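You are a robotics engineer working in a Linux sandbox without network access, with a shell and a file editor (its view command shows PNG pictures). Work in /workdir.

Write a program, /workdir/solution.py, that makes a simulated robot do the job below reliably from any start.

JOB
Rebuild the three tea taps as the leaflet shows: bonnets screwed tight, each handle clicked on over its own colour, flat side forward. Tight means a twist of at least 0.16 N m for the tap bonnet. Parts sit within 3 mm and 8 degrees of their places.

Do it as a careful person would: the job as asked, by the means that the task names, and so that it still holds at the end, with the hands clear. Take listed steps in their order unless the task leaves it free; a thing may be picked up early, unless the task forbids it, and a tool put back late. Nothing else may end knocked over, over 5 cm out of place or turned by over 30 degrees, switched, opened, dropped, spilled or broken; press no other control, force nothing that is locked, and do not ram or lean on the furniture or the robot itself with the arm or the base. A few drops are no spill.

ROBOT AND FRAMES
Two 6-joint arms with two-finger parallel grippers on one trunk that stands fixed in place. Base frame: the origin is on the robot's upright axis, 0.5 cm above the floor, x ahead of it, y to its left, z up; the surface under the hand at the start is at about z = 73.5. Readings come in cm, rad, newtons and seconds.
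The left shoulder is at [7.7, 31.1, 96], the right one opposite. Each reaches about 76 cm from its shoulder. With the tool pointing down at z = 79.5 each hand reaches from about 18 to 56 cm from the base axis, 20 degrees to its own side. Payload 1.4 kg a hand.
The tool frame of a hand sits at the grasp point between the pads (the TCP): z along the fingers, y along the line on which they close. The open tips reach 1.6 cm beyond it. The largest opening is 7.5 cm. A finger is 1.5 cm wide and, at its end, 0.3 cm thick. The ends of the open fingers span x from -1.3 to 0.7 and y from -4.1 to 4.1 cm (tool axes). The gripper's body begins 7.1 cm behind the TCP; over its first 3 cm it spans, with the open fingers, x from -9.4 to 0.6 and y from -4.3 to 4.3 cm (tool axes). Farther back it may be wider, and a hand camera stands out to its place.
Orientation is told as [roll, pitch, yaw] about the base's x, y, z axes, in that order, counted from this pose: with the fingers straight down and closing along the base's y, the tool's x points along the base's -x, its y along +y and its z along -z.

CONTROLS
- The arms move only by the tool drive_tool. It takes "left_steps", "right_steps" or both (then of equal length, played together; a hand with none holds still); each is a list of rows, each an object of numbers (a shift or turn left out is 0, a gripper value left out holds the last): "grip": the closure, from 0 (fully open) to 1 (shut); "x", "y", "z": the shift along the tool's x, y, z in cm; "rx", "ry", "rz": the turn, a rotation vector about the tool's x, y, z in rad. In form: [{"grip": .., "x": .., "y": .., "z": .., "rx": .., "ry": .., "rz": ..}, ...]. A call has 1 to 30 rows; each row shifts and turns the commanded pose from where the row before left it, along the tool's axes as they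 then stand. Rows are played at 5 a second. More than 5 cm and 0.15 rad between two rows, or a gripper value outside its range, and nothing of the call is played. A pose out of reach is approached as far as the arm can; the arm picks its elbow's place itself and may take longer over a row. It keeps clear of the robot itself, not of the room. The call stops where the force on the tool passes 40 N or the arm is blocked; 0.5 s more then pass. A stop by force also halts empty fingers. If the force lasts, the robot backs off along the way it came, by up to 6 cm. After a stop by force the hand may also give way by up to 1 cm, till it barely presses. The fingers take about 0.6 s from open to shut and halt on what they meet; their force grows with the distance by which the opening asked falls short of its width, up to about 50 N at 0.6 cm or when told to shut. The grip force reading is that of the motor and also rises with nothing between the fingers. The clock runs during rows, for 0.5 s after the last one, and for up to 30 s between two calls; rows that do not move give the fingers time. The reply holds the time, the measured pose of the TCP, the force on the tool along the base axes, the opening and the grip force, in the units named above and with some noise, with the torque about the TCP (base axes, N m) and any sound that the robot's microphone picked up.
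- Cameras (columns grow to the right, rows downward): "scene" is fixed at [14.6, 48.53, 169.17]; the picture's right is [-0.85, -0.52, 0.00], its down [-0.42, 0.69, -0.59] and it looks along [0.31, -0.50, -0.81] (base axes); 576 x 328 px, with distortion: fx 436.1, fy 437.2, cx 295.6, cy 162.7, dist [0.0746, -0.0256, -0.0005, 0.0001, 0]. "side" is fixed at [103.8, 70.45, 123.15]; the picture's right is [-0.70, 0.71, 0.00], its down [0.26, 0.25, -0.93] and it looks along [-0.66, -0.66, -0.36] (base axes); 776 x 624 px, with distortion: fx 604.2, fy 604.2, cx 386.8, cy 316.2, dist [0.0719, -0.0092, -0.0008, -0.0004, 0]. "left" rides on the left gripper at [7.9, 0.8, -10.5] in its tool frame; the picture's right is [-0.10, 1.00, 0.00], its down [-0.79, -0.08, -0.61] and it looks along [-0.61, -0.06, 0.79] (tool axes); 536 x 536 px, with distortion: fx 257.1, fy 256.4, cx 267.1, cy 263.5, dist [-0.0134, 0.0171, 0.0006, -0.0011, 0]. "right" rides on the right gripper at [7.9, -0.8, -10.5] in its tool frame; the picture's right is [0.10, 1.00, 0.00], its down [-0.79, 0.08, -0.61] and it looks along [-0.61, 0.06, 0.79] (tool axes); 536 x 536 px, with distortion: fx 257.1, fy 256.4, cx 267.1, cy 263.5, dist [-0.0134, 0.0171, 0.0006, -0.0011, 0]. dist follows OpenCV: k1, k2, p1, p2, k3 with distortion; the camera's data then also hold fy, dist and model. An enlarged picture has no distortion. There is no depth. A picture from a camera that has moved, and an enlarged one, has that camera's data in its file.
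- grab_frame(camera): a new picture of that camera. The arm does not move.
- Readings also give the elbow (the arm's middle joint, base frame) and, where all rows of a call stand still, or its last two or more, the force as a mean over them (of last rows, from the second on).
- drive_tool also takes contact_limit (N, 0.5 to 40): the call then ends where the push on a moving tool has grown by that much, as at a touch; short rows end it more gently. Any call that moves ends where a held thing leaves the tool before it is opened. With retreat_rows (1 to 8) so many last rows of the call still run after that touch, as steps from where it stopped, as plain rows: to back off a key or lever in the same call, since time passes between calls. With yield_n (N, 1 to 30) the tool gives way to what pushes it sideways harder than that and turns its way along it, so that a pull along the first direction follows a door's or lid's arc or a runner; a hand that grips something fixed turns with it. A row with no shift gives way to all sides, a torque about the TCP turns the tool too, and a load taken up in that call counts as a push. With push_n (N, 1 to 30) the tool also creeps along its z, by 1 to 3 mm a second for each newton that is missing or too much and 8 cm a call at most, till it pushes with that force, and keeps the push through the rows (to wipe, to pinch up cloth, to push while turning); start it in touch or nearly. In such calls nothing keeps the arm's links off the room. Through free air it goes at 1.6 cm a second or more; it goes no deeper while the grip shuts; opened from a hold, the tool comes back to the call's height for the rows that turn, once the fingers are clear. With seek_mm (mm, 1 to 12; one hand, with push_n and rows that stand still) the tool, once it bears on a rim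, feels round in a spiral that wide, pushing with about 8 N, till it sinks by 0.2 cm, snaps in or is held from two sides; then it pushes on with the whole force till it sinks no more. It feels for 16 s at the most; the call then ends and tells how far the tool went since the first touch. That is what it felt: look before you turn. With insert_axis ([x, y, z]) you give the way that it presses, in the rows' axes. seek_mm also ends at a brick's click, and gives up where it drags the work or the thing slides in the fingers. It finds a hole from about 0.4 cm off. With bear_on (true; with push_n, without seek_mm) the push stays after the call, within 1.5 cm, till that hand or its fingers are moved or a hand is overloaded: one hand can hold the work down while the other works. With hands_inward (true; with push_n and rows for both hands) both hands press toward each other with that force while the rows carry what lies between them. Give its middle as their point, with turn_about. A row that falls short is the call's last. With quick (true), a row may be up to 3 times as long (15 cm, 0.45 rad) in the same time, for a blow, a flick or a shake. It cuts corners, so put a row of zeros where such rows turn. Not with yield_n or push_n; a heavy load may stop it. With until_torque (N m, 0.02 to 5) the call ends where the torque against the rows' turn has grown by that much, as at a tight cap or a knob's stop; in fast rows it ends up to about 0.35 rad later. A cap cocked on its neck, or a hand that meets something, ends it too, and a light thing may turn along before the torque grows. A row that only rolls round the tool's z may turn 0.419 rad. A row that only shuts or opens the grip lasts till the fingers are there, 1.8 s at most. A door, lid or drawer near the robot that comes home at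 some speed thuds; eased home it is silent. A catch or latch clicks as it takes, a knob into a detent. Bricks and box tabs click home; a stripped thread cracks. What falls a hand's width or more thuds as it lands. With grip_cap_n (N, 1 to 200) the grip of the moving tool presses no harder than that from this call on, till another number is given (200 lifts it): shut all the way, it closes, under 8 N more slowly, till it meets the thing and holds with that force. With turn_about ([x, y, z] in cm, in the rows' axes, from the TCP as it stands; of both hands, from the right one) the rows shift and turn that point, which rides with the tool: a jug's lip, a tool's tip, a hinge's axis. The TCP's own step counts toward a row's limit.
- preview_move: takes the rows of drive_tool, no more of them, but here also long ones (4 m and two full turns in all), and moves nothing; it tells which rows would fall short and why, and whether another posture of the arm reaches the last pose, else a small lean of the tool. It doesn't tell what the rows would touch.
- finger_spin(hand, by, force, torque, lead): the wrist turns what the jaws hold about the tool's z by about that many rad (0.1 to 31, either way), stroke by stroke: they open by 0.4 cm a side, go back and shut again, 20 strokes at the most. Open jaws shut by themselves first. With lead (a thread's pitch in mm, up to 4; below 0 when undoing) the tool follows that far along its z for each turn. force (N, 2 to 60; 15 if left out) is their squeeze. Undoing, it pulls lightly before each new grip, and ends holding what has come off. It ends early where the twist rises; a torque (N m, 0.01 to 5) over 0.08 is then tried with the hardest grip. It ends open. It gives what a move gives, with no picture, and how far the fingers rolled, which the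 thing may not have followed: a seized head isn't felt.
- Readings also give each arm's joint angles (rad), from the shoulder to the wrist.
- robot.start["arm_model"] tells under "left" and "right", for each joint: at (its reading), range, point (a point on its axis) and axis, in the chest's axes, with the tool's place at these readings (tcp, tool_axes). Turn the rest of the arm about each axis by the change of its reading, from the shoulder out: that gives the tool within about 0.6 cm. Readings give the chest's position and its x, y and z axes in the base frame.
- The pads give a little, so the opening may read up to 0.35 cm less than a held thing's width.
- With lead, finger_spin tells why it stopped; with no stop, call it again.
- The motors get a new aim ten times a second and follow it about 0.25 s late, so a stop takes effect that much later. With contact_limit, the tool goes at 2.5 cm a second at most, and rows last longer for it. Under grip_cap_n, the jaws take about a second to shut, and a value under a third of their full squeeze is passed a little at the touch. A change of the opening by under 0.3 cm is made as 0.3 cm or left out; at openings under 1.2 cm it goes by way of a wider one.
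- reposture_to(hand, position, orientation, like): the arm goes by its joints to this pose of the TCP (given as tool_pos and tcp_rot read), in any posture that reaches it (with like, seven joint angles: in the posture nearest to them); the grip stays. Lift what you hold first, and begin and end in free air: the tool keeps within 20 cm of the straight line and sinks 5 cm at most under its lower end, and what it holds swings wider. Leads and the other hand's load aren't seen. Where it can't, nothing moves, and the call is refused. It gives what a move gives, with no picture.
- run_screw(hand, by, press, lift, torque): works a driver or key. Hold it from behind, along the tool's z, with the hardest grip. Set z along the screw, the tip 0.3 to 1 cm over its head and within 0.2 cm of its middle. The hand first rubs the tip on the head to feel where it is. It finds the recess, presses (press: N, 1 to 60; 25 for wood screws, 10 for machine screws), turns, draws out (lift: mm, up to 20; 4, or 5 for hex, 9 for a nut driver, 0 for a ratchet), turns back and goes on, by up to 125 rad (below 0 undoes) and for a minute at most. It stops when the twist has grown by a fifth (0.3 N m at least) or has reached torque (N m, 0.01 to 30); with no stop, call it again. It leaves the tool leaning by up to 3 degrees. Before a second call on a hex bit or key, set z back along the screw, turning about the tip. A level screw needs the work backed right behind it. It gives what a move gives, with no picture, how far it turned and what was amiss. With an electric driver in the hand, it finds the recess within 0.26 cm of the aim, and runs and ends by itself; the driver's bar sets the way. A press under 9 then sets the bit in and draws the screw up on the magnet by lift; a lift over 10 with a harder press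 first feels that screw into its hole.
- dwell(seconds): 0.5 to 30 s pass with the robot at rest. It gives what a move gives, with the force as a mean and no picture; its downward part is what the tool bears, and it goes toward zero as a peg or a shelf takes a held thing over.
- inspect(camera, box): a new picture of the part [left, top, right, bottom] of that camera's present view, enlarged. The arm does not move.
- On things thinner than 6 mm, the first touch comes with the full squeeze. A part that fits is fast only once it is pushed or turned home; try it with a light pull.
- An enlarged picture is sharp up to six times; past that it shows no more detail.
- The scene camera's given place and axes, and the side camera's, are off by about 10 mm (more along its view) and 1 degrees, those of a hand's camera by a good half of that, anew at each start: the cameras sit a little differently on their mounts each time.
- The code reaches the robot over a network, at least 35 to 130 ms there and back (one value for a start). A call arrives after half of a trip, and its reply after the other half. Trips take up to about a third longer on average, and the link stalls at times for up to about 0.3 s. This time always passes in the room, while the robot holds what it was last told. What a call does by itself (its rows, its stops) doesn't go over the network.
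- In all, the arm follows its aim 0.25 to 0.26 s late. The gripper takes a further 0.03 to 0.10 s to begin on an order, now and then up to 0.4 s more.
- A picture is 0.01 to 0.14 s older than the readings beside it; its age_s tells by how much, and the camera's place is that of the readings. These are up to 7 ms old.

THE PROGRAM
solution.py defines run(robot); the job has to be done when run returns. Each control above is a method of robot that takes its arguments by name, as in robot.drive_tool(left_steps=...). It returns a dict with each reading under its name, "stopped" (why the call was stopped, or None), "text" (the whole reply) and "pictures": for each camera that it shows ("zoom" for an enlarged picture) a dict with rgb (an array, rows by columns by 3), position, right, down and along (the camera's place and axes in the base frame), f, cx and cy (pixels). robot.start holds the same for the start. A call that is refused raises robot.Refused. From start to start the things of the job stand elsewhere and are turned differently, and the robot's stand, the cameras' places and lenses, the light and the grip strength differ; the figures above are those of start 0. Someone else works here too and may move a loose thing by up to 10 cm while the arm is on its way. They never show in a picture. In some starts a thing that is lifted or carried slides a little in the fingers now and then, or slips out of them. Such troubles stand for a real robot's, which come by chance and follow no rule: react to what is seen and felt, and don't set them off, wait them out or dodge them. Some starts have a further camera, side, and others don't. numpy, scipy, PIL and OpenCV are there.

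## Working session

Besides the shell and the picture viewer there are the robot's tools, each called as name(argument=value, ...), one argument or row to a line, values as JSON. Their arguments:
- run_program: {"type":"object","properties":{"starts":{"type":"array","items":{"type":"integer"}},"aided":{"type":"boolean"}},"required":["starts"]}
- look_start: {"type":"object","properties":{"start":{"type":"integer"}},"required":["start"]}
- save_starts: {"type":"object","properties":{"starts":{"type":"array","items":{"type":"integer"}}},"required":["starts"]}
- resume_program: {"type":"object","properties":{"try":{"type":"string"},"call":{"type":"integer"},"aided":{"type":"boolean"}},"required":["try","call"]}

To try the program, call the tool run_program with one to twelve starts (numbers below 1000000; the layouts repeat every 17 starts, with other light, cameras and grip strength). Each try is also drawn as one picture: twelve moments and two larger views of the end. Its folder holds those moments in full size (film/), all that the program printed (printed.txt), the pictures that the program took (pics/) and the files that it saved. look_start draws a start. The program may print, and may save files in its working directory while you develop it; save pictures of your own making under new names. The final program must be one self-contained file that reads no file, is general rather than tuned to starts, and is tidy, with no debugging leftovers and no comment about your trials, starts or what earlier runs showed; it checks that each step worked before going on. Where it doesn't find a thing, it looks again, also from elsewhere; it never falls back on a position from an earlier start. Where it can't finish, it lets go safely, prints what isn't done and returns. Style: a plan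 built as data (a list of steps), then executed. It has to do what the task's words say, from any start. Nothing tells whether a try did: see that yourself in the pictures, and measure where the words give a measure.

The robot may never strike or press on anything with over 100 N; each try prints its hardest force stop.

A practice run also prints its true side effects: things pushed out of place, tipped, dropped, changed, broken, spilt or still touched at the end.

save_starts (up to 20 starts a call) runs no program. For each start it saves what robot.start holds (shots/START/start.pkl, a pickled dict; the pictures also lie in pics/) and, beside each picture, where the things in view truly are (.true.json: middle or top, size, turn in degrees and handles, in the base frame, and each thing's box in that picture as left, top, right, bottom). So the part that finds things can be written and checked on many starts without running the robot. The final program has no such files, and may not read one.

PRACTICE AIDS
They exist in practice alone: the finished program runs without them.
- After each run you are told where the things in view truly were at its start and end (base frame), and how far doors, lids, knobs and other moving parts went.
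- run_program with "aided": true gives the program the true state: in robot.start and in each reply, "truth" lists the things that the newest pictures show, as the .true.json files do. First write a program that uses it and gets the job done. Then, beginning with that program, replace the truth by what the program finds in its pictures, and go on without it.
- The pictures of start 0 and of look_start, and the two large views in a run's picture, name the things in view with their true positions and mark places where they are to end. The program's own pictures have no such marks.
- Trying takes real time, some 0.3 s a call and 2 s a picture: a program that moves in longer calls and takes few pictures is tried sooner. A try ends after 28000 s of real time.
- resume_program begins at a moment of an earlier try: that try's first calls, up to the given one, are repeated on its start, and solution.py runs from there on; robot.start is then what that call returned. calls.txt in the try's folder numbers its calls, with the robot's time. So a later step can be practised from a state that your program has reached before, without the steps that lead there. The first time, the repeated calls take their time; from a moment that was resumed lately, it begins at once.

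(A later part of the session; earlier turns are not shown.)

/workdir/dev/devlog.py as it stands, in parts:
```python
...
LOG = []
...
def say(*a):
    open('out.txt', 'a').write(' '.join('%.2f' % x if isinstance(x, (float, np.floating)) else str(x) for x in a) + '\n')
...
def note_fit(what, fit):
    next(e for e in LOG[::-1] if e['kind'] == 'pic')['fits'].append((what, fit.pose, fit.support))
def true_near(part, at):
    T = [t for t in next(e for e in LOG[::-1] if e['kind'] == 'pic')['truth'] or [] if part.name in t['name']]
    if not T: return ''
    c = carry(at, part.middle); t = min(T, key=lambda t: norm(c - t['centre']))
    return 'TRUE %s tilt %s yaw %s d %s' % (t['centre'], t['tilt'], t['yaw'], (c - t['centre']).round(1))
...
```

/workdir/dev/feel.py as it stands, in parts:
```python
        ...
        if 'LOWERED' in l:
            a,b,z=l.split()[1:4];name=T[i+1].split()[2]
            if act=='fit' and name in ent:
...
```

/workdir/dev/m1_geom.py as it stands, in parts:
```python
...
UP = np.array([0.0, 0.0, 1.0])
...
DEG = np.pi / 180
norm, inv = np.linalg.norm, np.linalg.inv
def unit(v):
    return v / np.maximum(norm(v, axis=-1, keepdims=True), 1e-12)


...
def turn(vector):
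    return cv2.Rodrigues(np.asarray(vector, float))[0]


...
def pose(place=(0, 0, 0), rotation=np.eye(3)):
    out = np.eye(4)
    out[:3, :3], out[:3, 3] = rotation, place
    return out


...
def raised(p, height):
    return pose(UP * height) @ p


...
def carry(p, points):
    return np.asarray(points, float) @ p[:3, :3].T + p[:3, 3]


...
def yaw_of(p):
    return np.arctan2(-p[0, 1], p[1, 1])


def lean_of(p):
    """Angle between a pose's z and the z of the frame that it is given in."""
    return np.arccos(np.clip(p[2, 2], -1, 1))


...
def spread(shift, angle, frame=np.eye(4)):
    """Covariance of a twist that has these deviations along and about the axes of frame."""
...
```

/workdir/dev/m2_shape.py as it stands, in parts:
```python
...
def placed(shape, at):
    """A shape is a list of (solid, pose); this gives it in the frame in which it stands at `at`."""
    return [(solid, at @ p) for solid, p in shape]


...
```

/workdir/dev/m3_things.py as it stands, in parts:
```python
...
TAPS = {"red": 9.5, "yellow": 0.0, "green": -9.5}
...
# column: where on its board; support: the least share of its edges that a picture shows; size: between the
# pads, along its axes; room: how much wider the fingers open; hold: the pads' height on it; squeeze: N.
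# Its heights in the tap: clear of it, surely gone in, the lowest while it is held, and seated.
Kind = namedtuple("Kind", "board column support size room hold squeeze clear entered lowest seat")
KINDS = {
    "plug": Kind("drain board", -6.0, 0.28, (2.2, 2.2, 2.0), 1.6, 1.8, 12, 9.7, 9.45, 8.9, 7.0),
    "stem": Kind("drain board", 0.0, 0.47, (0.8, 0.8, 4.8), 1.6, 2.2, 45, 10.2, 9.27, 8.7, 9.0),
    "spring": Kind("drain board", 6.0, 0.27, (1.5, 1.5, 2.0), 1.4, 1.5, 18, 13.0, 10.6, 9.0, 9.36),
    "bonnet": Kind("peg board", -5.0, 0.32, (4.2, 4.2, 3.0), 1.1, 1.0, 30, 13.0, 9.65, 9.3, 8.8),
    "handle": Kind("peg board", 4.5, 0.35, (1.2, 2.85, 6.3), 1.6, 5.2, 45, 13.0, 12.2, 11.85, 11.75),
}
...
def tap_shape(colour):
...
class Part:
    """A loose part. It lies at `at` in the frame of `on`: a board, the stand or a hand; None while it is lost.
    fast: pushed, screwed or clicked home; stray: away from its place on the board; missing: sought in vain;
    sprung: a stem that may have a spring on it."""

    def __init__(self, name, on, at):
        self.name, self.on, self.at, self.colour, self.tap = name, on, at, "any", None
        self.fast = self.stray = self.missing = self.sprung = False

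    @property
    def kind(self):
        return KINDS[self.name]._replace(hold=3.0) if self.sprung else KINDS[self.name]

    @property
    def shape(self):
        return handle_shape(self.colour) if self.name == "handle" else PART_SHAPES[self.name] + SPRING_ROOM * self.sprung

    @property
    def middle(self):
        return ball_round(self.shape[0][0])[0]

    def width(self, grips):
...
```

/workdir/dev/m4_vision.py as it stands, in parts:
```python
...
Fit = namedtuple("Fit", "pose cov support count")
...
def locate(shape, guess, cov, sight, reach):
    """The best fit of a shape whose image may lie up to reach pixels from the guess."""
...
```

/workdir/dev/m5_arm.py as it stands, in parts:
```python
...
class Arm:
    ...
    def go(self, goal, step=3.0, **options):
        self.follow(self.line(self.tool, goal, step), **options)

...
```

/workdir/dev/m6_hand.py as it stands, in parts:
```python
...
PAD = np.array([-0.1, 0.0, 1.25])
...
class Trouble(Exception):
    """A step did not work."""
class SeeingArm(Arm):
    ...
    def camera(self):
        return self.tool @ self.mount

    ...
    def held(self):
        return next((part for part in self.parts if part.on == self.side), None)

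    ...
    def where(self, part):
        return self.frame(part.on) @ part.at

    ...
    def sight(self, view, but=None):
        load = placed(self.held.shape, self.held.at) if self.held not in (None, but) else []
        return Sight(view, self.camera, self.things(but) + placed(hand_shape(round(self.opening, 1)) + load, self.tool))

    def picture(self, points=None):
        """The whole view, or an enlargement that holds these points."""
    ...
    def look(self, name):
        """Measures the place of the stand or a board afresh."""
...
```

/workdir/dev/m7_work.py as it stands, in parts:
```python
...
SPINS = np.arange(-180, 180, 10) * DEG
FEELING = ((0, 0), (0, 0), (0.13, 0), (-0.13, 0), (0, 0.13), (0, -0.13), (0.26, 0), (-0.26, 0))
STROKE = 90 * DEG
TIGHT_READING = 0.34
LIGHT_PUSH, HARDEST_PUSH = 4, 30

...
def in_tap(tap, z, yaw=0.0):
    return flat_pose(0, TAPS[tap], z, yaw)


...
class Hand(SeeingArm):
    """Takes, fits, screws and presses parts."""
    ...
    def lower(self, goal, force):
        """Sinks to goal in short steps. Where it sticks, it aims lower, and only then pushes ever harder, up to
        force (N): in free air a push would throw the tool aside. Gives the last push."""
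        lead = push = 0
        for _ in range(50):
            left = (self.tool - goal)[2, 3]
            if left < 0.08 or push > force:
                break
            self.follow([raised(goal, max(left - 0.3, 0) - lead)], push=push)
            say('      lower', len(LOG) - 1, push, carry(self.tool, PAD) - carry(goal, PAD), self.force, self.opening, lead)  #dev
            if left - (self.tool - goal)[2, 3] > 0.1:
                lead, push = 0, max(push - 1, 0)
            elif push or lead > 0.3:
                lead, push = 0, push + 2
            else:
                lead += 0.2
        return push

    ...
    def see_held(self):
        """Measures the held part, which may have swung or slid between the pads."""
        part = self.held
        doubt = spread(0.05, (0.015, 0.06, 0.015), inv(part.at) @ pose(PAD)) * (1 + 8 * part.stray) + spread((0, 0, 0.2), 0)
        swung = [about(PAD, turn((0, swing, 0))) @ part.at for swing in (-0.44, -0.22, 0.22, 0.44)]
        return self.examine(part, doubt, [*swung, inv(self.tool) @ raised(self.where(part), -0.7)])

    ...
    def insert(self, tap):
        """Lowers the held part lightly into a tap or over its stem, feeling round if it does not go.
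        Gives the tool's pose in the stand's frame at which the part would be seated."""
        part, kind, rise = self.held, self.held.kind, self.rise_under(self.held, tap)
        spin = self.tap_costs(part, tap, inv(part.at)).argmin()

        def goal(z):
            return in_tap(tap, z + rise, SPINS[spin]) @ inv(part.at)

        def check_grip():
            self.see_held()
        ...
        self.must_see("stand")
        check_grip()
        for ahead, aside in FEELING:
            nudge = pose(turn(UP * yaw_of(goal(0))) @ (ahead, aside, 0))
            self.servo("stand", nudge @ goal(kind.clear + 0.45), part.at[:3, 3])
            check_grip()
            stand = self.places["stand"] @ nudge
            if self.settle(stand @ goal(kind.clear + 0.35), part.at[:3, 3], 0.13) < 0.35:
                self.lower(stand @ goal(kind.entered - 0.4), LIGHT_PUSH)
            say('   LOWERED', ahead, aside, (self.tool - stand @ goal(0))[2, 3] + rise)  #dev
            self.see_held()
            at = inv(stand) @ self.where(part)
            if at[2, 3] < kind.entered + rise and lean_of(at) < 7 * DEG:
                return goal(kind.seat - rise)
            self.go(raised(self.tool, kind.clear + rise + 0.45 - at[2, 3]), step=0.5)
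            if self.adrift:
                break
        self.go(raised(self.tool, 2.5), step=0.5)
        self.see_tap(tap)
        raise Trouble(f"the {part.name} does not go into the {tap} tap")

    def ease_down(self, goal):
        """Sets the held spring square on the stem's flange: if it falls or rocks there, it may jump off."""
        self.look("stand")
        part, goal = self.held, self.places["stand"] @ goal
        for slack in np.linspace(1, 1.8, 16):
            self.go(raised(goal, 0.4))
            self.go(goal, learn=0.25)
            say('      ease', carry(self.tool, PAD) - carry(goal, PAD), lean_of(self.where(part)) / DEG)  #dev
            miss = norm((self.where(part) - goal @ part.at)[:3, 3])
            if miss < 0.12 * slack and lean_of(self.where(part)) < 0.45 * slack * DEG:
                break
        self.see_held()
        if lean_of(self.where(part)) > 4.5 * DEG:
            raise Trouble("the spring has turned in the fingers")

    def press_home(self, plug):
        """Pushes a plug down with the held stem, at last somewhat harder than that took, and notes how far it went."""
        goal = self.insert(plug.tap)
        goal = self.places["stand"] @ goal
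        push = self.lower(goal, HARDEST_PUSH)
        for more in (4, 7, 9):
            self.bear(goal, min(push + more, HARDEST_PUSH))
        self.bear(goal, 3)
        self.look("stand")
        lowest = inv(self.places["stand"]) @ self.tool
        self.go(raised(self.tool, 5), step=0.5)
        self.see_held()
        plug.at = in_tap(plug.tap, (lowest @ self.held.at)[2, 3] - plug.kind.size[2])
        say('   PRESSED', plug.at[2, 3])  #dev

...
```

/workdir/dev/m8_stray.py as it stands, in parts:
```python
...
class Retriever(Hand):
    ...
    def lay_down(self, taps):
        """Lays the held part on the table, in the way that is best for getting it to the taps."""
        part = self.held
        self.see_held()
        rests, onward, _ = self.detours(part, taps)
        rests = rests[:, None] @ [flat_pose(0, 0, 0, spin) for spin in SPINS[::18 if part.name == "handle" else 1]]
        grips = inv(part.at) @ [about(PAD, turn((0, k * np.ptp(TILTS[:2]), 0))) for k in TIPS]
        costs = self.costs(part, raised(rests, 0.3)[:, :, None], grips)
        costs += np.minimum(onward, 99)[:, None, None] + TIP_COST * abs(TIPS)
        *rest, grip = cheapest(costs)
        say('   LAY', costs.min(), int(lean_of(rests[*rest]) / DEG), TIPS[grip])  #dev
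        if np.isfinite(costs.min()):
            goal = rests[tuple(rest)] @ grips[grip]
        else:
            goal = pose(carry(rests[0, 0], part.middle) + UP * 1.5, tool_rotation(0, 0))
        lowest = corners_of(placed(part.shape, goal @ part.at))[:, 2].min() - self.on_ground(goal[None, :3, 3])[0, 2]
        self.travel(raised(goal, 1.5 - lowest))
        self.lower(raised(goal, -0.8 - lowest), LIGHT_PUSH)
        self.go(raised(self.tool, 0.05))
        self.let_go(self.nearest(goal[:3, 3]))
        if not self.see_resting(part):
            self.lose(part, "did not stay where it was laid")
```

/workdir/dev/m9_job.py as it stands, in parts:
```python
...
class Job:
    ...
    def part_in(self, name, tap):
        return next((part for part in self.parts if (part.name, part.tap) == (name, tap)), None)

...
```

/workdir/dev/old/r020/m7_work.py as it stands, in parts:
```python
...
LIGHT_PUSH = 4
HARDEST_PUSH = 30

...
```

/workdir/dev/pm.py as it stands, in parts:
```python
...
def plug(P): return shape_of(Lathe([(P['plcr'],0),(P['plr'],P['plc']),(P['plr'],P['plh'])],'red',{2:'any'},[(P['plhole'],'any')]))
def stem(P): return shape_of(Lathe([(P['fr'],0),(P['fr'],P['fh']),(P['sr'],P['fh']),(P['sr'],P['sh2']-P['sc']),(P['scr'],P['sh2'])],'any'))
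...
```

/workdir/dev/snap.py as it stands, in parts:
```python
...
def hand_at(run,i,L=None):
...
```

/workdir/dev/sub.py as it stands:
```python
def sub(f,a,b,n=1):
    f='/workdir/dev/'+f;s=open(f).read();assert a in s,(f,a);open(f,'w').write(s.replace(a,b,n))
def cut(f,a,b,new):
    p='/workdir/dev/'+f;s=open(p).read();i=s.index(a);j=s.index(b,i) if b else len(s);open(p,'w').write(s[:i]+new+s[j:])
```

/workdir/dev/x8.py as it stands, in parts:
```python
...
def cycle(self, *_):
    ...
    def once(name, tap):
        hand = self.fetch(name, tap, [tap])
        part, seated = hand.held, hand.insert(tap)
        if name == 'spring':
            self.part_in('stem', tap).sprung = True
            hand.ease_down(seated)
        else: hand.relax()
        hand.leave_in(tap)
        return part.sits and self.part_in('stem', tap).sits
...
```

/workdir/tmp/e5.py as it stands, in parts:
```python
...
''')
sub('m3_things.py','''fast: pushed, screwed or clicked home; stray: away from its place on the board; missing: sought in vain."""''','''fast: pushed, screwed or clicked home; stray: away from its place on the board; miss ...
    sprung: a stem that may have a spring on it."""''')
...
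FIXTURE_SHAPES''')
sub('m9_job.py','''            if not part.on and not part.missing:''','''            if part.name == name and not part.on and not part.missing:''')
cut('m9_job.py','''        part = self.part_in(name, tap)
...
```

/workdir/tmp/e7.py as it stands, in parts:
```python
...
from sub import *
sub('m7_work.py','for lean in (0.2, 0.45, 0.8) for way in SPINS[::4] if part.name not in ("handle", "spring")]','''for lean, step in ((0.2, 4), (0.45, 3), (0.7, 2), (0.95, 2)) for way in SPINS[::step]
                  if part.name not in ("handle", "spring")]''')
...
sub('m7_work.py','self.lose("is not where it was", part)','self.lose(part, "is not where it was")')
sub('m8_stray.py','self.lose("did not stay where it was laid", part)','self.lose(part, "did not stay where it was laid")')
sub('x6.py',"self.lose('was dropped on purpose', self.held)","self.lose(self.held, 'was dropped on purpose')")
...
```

```bash
cd /workdir && sed -i 's/if l.startswith(.STEP.): act=l.split()\[4\];low=\[\]/if l.startswith("STEP"): act,name=l.split()[4:6];low=[]/; s/;name=T\[i+1\].split()\[2\]//' dev/feel.py && python3 dev/feel.py '02[2-6]*' && cat > tmp/e.py <<'E'
import sys;sys.path.insert(0,'/workdir/dev')
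from sub import *
sub('m3_things.py','''squeeze: N.
# Its heights''','''squeeze and
# push, to get it in: N. Its heights''')
sub('m3_things.py','hold squeeze clear','hold squeeze push clear')
for a in ('1.8, 12,','2.2, 45,','1.0, 30,','5.2, 45,'): sub('m3_things.py',a,a+' 4,')
sub('m3_things.py','1.5, 18,','1.5, 18, 0,')
sub('m3_things.py','''    @property
    def sits(self):
        """Whether it is down in its tap and upright."""
        return bool(self.tap) and self.at[2, 3] < self.kind.entered + 0.1 and lean_of(self.at) < 7 * DEG
''','''    def would_sit(self, tap, at):
        """Whether it is down in a tap and upright at this pose."""
        return at[2, 3] < self.kind.entered and lean_of(at) < 7 * DEG and norm(at[:2, 3] - (0, TAPS[tap])) < 0.7

    @property
    def sits(self):
        return bool(self.tap) and self.would_sit(self.tap, raised(self.at, -0.1))
''')
sub('m7_work.py','FEELING = ((0, 0), (0, 0), (0.13, 0), (-0.13, 0), (0, 0.13), (0, -0.13), (0.26, 0), (-0.26, 0))',
 'FEELING = ((-0.03, 0), (-0.15, 0), (0, 0), (0.13, 0), (-0.05, 0.13), (-0.05, -0.13), (-0.28, 0), (0.26, 0))')
sub('m7_work.py','LIGHT_PUSH, HARDEST_PUSH = 4, 30','HARDEST_PUSH = 30')
sub('m8_stray.py','-0.8 - lowest), LIGHT_PUSH)','-0.8 - lowest), part.kind.push)')
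sub('m7_work.py','kind.entered - 0.4), LIGHT_PUSH)','kind.entered - 0.4), kind.push)')
sub('m7_work.py','''would throw the tool aside. Gives the last push."""''','''would throw the tool aside. It stops where it skids. Gives the last push."""''')
sub('m7_work.py','''            elif push or lead > 0.3:
''','''            elif norm((carry(self.tool, PAD) - carry(goal, PAD))[:2]) > 0.5:
                break
            elif push or lead > 0.3:
''')
sub('m7_work.py','''            at = inv(stand) @ self.where(part)
            if at[2, 3] < kind.entered + rise and lean_of(at) < 7 * DEG:
                return goal(kind.seat - rise)
''','''            at = inv(stand) @ self.where(part)
            if part.would_sit(tap, raised(at, -rise)):
                return pose(nudge[:3, 3] / 2) @ in_tap(tap, kind.seat, SPINS[spin])
''')
sub('m7_work.py','''Gives the tool's pose in the stand's frame at which the part would be seated."""''','''Gives the pose in the stand's frame at which it would be seated."""''')
sub('m7_work.py','''        goal = self.insert(plug.tap)
        goal = self.places["stand"] @ goal
''','''        seat = self.insert(plug.tap)
        goal = self.places["stand"] @ seat @ inv(self.held.at)
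''')
cut('m7_work.py','    def ease_down','    def press_home','''    def sway(self, stem):
        """How far (cm) the tip of a stem is pushed off the axis of its tap."""
        upright, tip = self.places["stand"] @ in_tap(stem.tap, stem.kind.seat), 4 * UP
        view = self.picture(carry(upright, [tip, -tip / 3]))
        neck = placed(tap_shape(stem.tap), pose(-UP * stem.kind.seat))
        upright = locate(neck, upright, spread(0.08, 0.003), self.sight(view, "stand"), 6).pose
        seen = locate(stem.shape, upright, spread(0.02, 0.04), self.sight(view, stem), 12).pose
        note_fit(self.parts.index(stem), Fit(seen, 0, 1, 0))  #dev
        shift, ray = carry(seen, tip) - carry(upright, tip), unit(carry(seen, tip) - self.camera[:3, 3])
        unseen = np.clip(1 + ray[2] / 0.4, 0, 0.8)
        say('      SWAY', len(LOG) - 1, shift @ turn(UP * yaw_of(self.tool)), unseen, true_near(stem, seen))  #dev
        return (shift - unseen * (shift @ ray) * ray) * (1, 1, 0)

    def ease_down(self, seat, stem):
        """Sets the held spring square on the stem's flange and clear of its shaft: if either rocks, both may jump."""
        spring = self.held
        self.look("stand")
        for slack in np.linspace(1, 1.8, 24):
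            goal = self.places["stand"] @ seat @ inv(spring.at)
            self.go(raised(goal, 0.4))
            self.go(goal, learn=0.25)
            say('      ease', carry(self.tool, PAD) - carry(goal, PAD), lean_of(self.where(spring)) / DEG)  #dev
            miss = norm((self.where(spring) - goal @ spring.at)[:3, 3])
            if miss < 0.12 * slack and lean_of(self.where(spring)) < 0.45 * slack * DEG:
                self.see_held()
                sway = self.sway(stem)
                if norm(sway) < 0.1 * slack and lean_of(self.where(spring)) < 3 * slack * DEG:
                    return
                seat = pose(-0.3 * sway @ self.places["stand"][:3, :3]) @ seat
        raise Trouble("the spring does not settle on its stem")

''')
sub('m9_job.py','''        part, seated = hand.held, hand.insert(tap)
        if name == "spring":
            self.part_in("stem", tap).sprung = True
            hand.ease_down(seated)
''','''        part, stem, seat = hand.held, self.part_in("stem", tap), hand.insert(tap)
        if name == "spring":
            stem.sprung = True
            hand.ease_down(seat, stem)
''')
sub('x8.py',"hand.ease_down(seated)","hand.ease_down(seated, self.part_in('stem', tap))")
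E
python3 tmp/e.py && python3 dev/build.py dev; grep -n LIGHT_PUSH dev/m*.py dev/x[68].py
```

```text
plug {('0', '0'): '111/111'} []
stem {('0', '0'): '104/105'} [9.37]
spring {('0', '0'): '112/117', ('0.13', '0'): '0/1', ('-0.13', '0'): '0/1', ('0', '0.13'): '0/1', ('0', '-0.13'): '0/1', ('0.26', '0'): '0/1', ('-0.26', '0'): '0/1'} [10.72, 10.79, 10.89, 10.91, 10.93, 10.93, 10.97, 10.97, 12.65, 12.74, 12.88]
bonnet {('0', '0'): '101/102'} [10.31]
handle {('0', '0'): '97/102', ('0.13', '0'): '0/2', ('-0.13', '0'): '1/2', ('0', '0.13'): '0/1', ('0', '-0.13'): '0/1', ('0.26', '0'): '0/1', ('-0.26', '0'): '0/1'} [12.27, 12.31, 12.91, 13.23, 13.25, 13.27, 13.29, 13.31, 13.32, 13.34, 13.35, 13.39]
```

```bash
cd /workdir && cat > tmp/t.py <<'E'
import sys;sys.path.insert(0,'dev')
from snap import *
R=pickle.load(open('tmp/rel2.pkl','rb'));out=[]
for r in R:
    job,h,e=hand_at(r['run'],0,[r['pics'][-1]])
    tap=next(t for t in TAPS if TAPS[t]==r['ty']);stem=next(p for p in job.parts if p.name=='stem' and p.tap==tap);stem.sprung=True
    s=h.sway(stem)@turn(UP*yaw_of(h.tool))
    out.append((r['st'],r['tilt'],*s[:2],norm(s),r['fl']))
O=np.array(out)
for s in (0,1):
  for a,b in((0,22),(22,32),(32,42),(42,90)):
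    m=(O[:,0]==s)&(O[:,1]>a)&(O[:,1]<=b);print(s,a,m.sum(),O[m,2:5].mean(0).round(2),O[m,2:5].std(0).round(2),(O[m,4]>.1).sum(),O[m,4].max())
print(O[O[:,0]>1].round(2))
E
OMP_NUM_THREADS=1 python3 tmp/t.py; grep -c "LOWERED.* 1[23]\.[2-9]" runs/02[2-6]*/out.txt | grep -v ":[01]$"
```

```text
0 0 16 [0.01 0.02 0.05] [0.06 0.03 0.05] 1 0.21619024562342845
0 22 62 [-0.   -0.    0.03] [0.02 0.03 0.02] 0 0.08041636308160498
0 32 23 [0.01 0.   0.03] [0.02 0.03 0.02] 0 0.07418967156932826
0 42 18 [0.04 0.01 0.05] [0.02 0.03 0.02] 1 0.10876793437944719
1 0 5 [ 0.02 -0.02  0.07] [0.09 0.03 0.07] 1 0.19697844007700197
1 22 11 [0.01 0.01 0.06] [0.04 0.04 0.02] 0 0.08702551969254235
1 32 5 [0.04 0.04 0.07] [0.04 0.03 0.03] 1 0.10506877664920555
1 42 2 [ 0.04 -0.02  0.07] [0.03 0.06 0.03] 0 0.09978203555497035
[[ 3.   51.34 -0.01 -0.05  0.05  0.  ]
 [ 2.   22.98  0.16  0.12  0.2   0.  ]
 [ 2.   23.04 -0.11 -0.04  0.12  0.  ]
 [13.   43.69 -0.06  0.31  0.31  0.  ]
 [ 4.   39.38 -0.06  0.02  0.06  0.  ]
 [ 3.   50.8   0.02 -0.14  0.14  1.  ]
 [ 2.   26.44  0.29  0.02  0.29  0.  ]
 [ 2.   28.93  0.18 -0.15  0.24  0.  ]
 [ 3.   12.4   0.14 -0.21  0.25  0.  ]
 [ 2.   18.51  0.23 -0.2   0.31  1.  ]
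 [ 3.   18.36  0.44 -0.08  0.45  1.  ]
 [ 4.   21.37  0.21  0.05  0.22  1.  ]
 [ 3.   18.69  0.22 -0.06  0.23  0.  ]
 [ 3.   13.72  0.25 -0.01  0.25  0.  ]
 [ 2.   13.58  0.22  0.06  0.22  0.  ]
 [ 2.   13.4   0.2  -0.01  0.2   1.  ]]
runs/023_start122/out.txt:11
```

```bash
cd /workdir
python3 dev/build.py dev; OMP_NUM_THREADS=1 timeout 500 python3 dev/dry.py 2>&1 | tail -5
```

```text
(no output)
```

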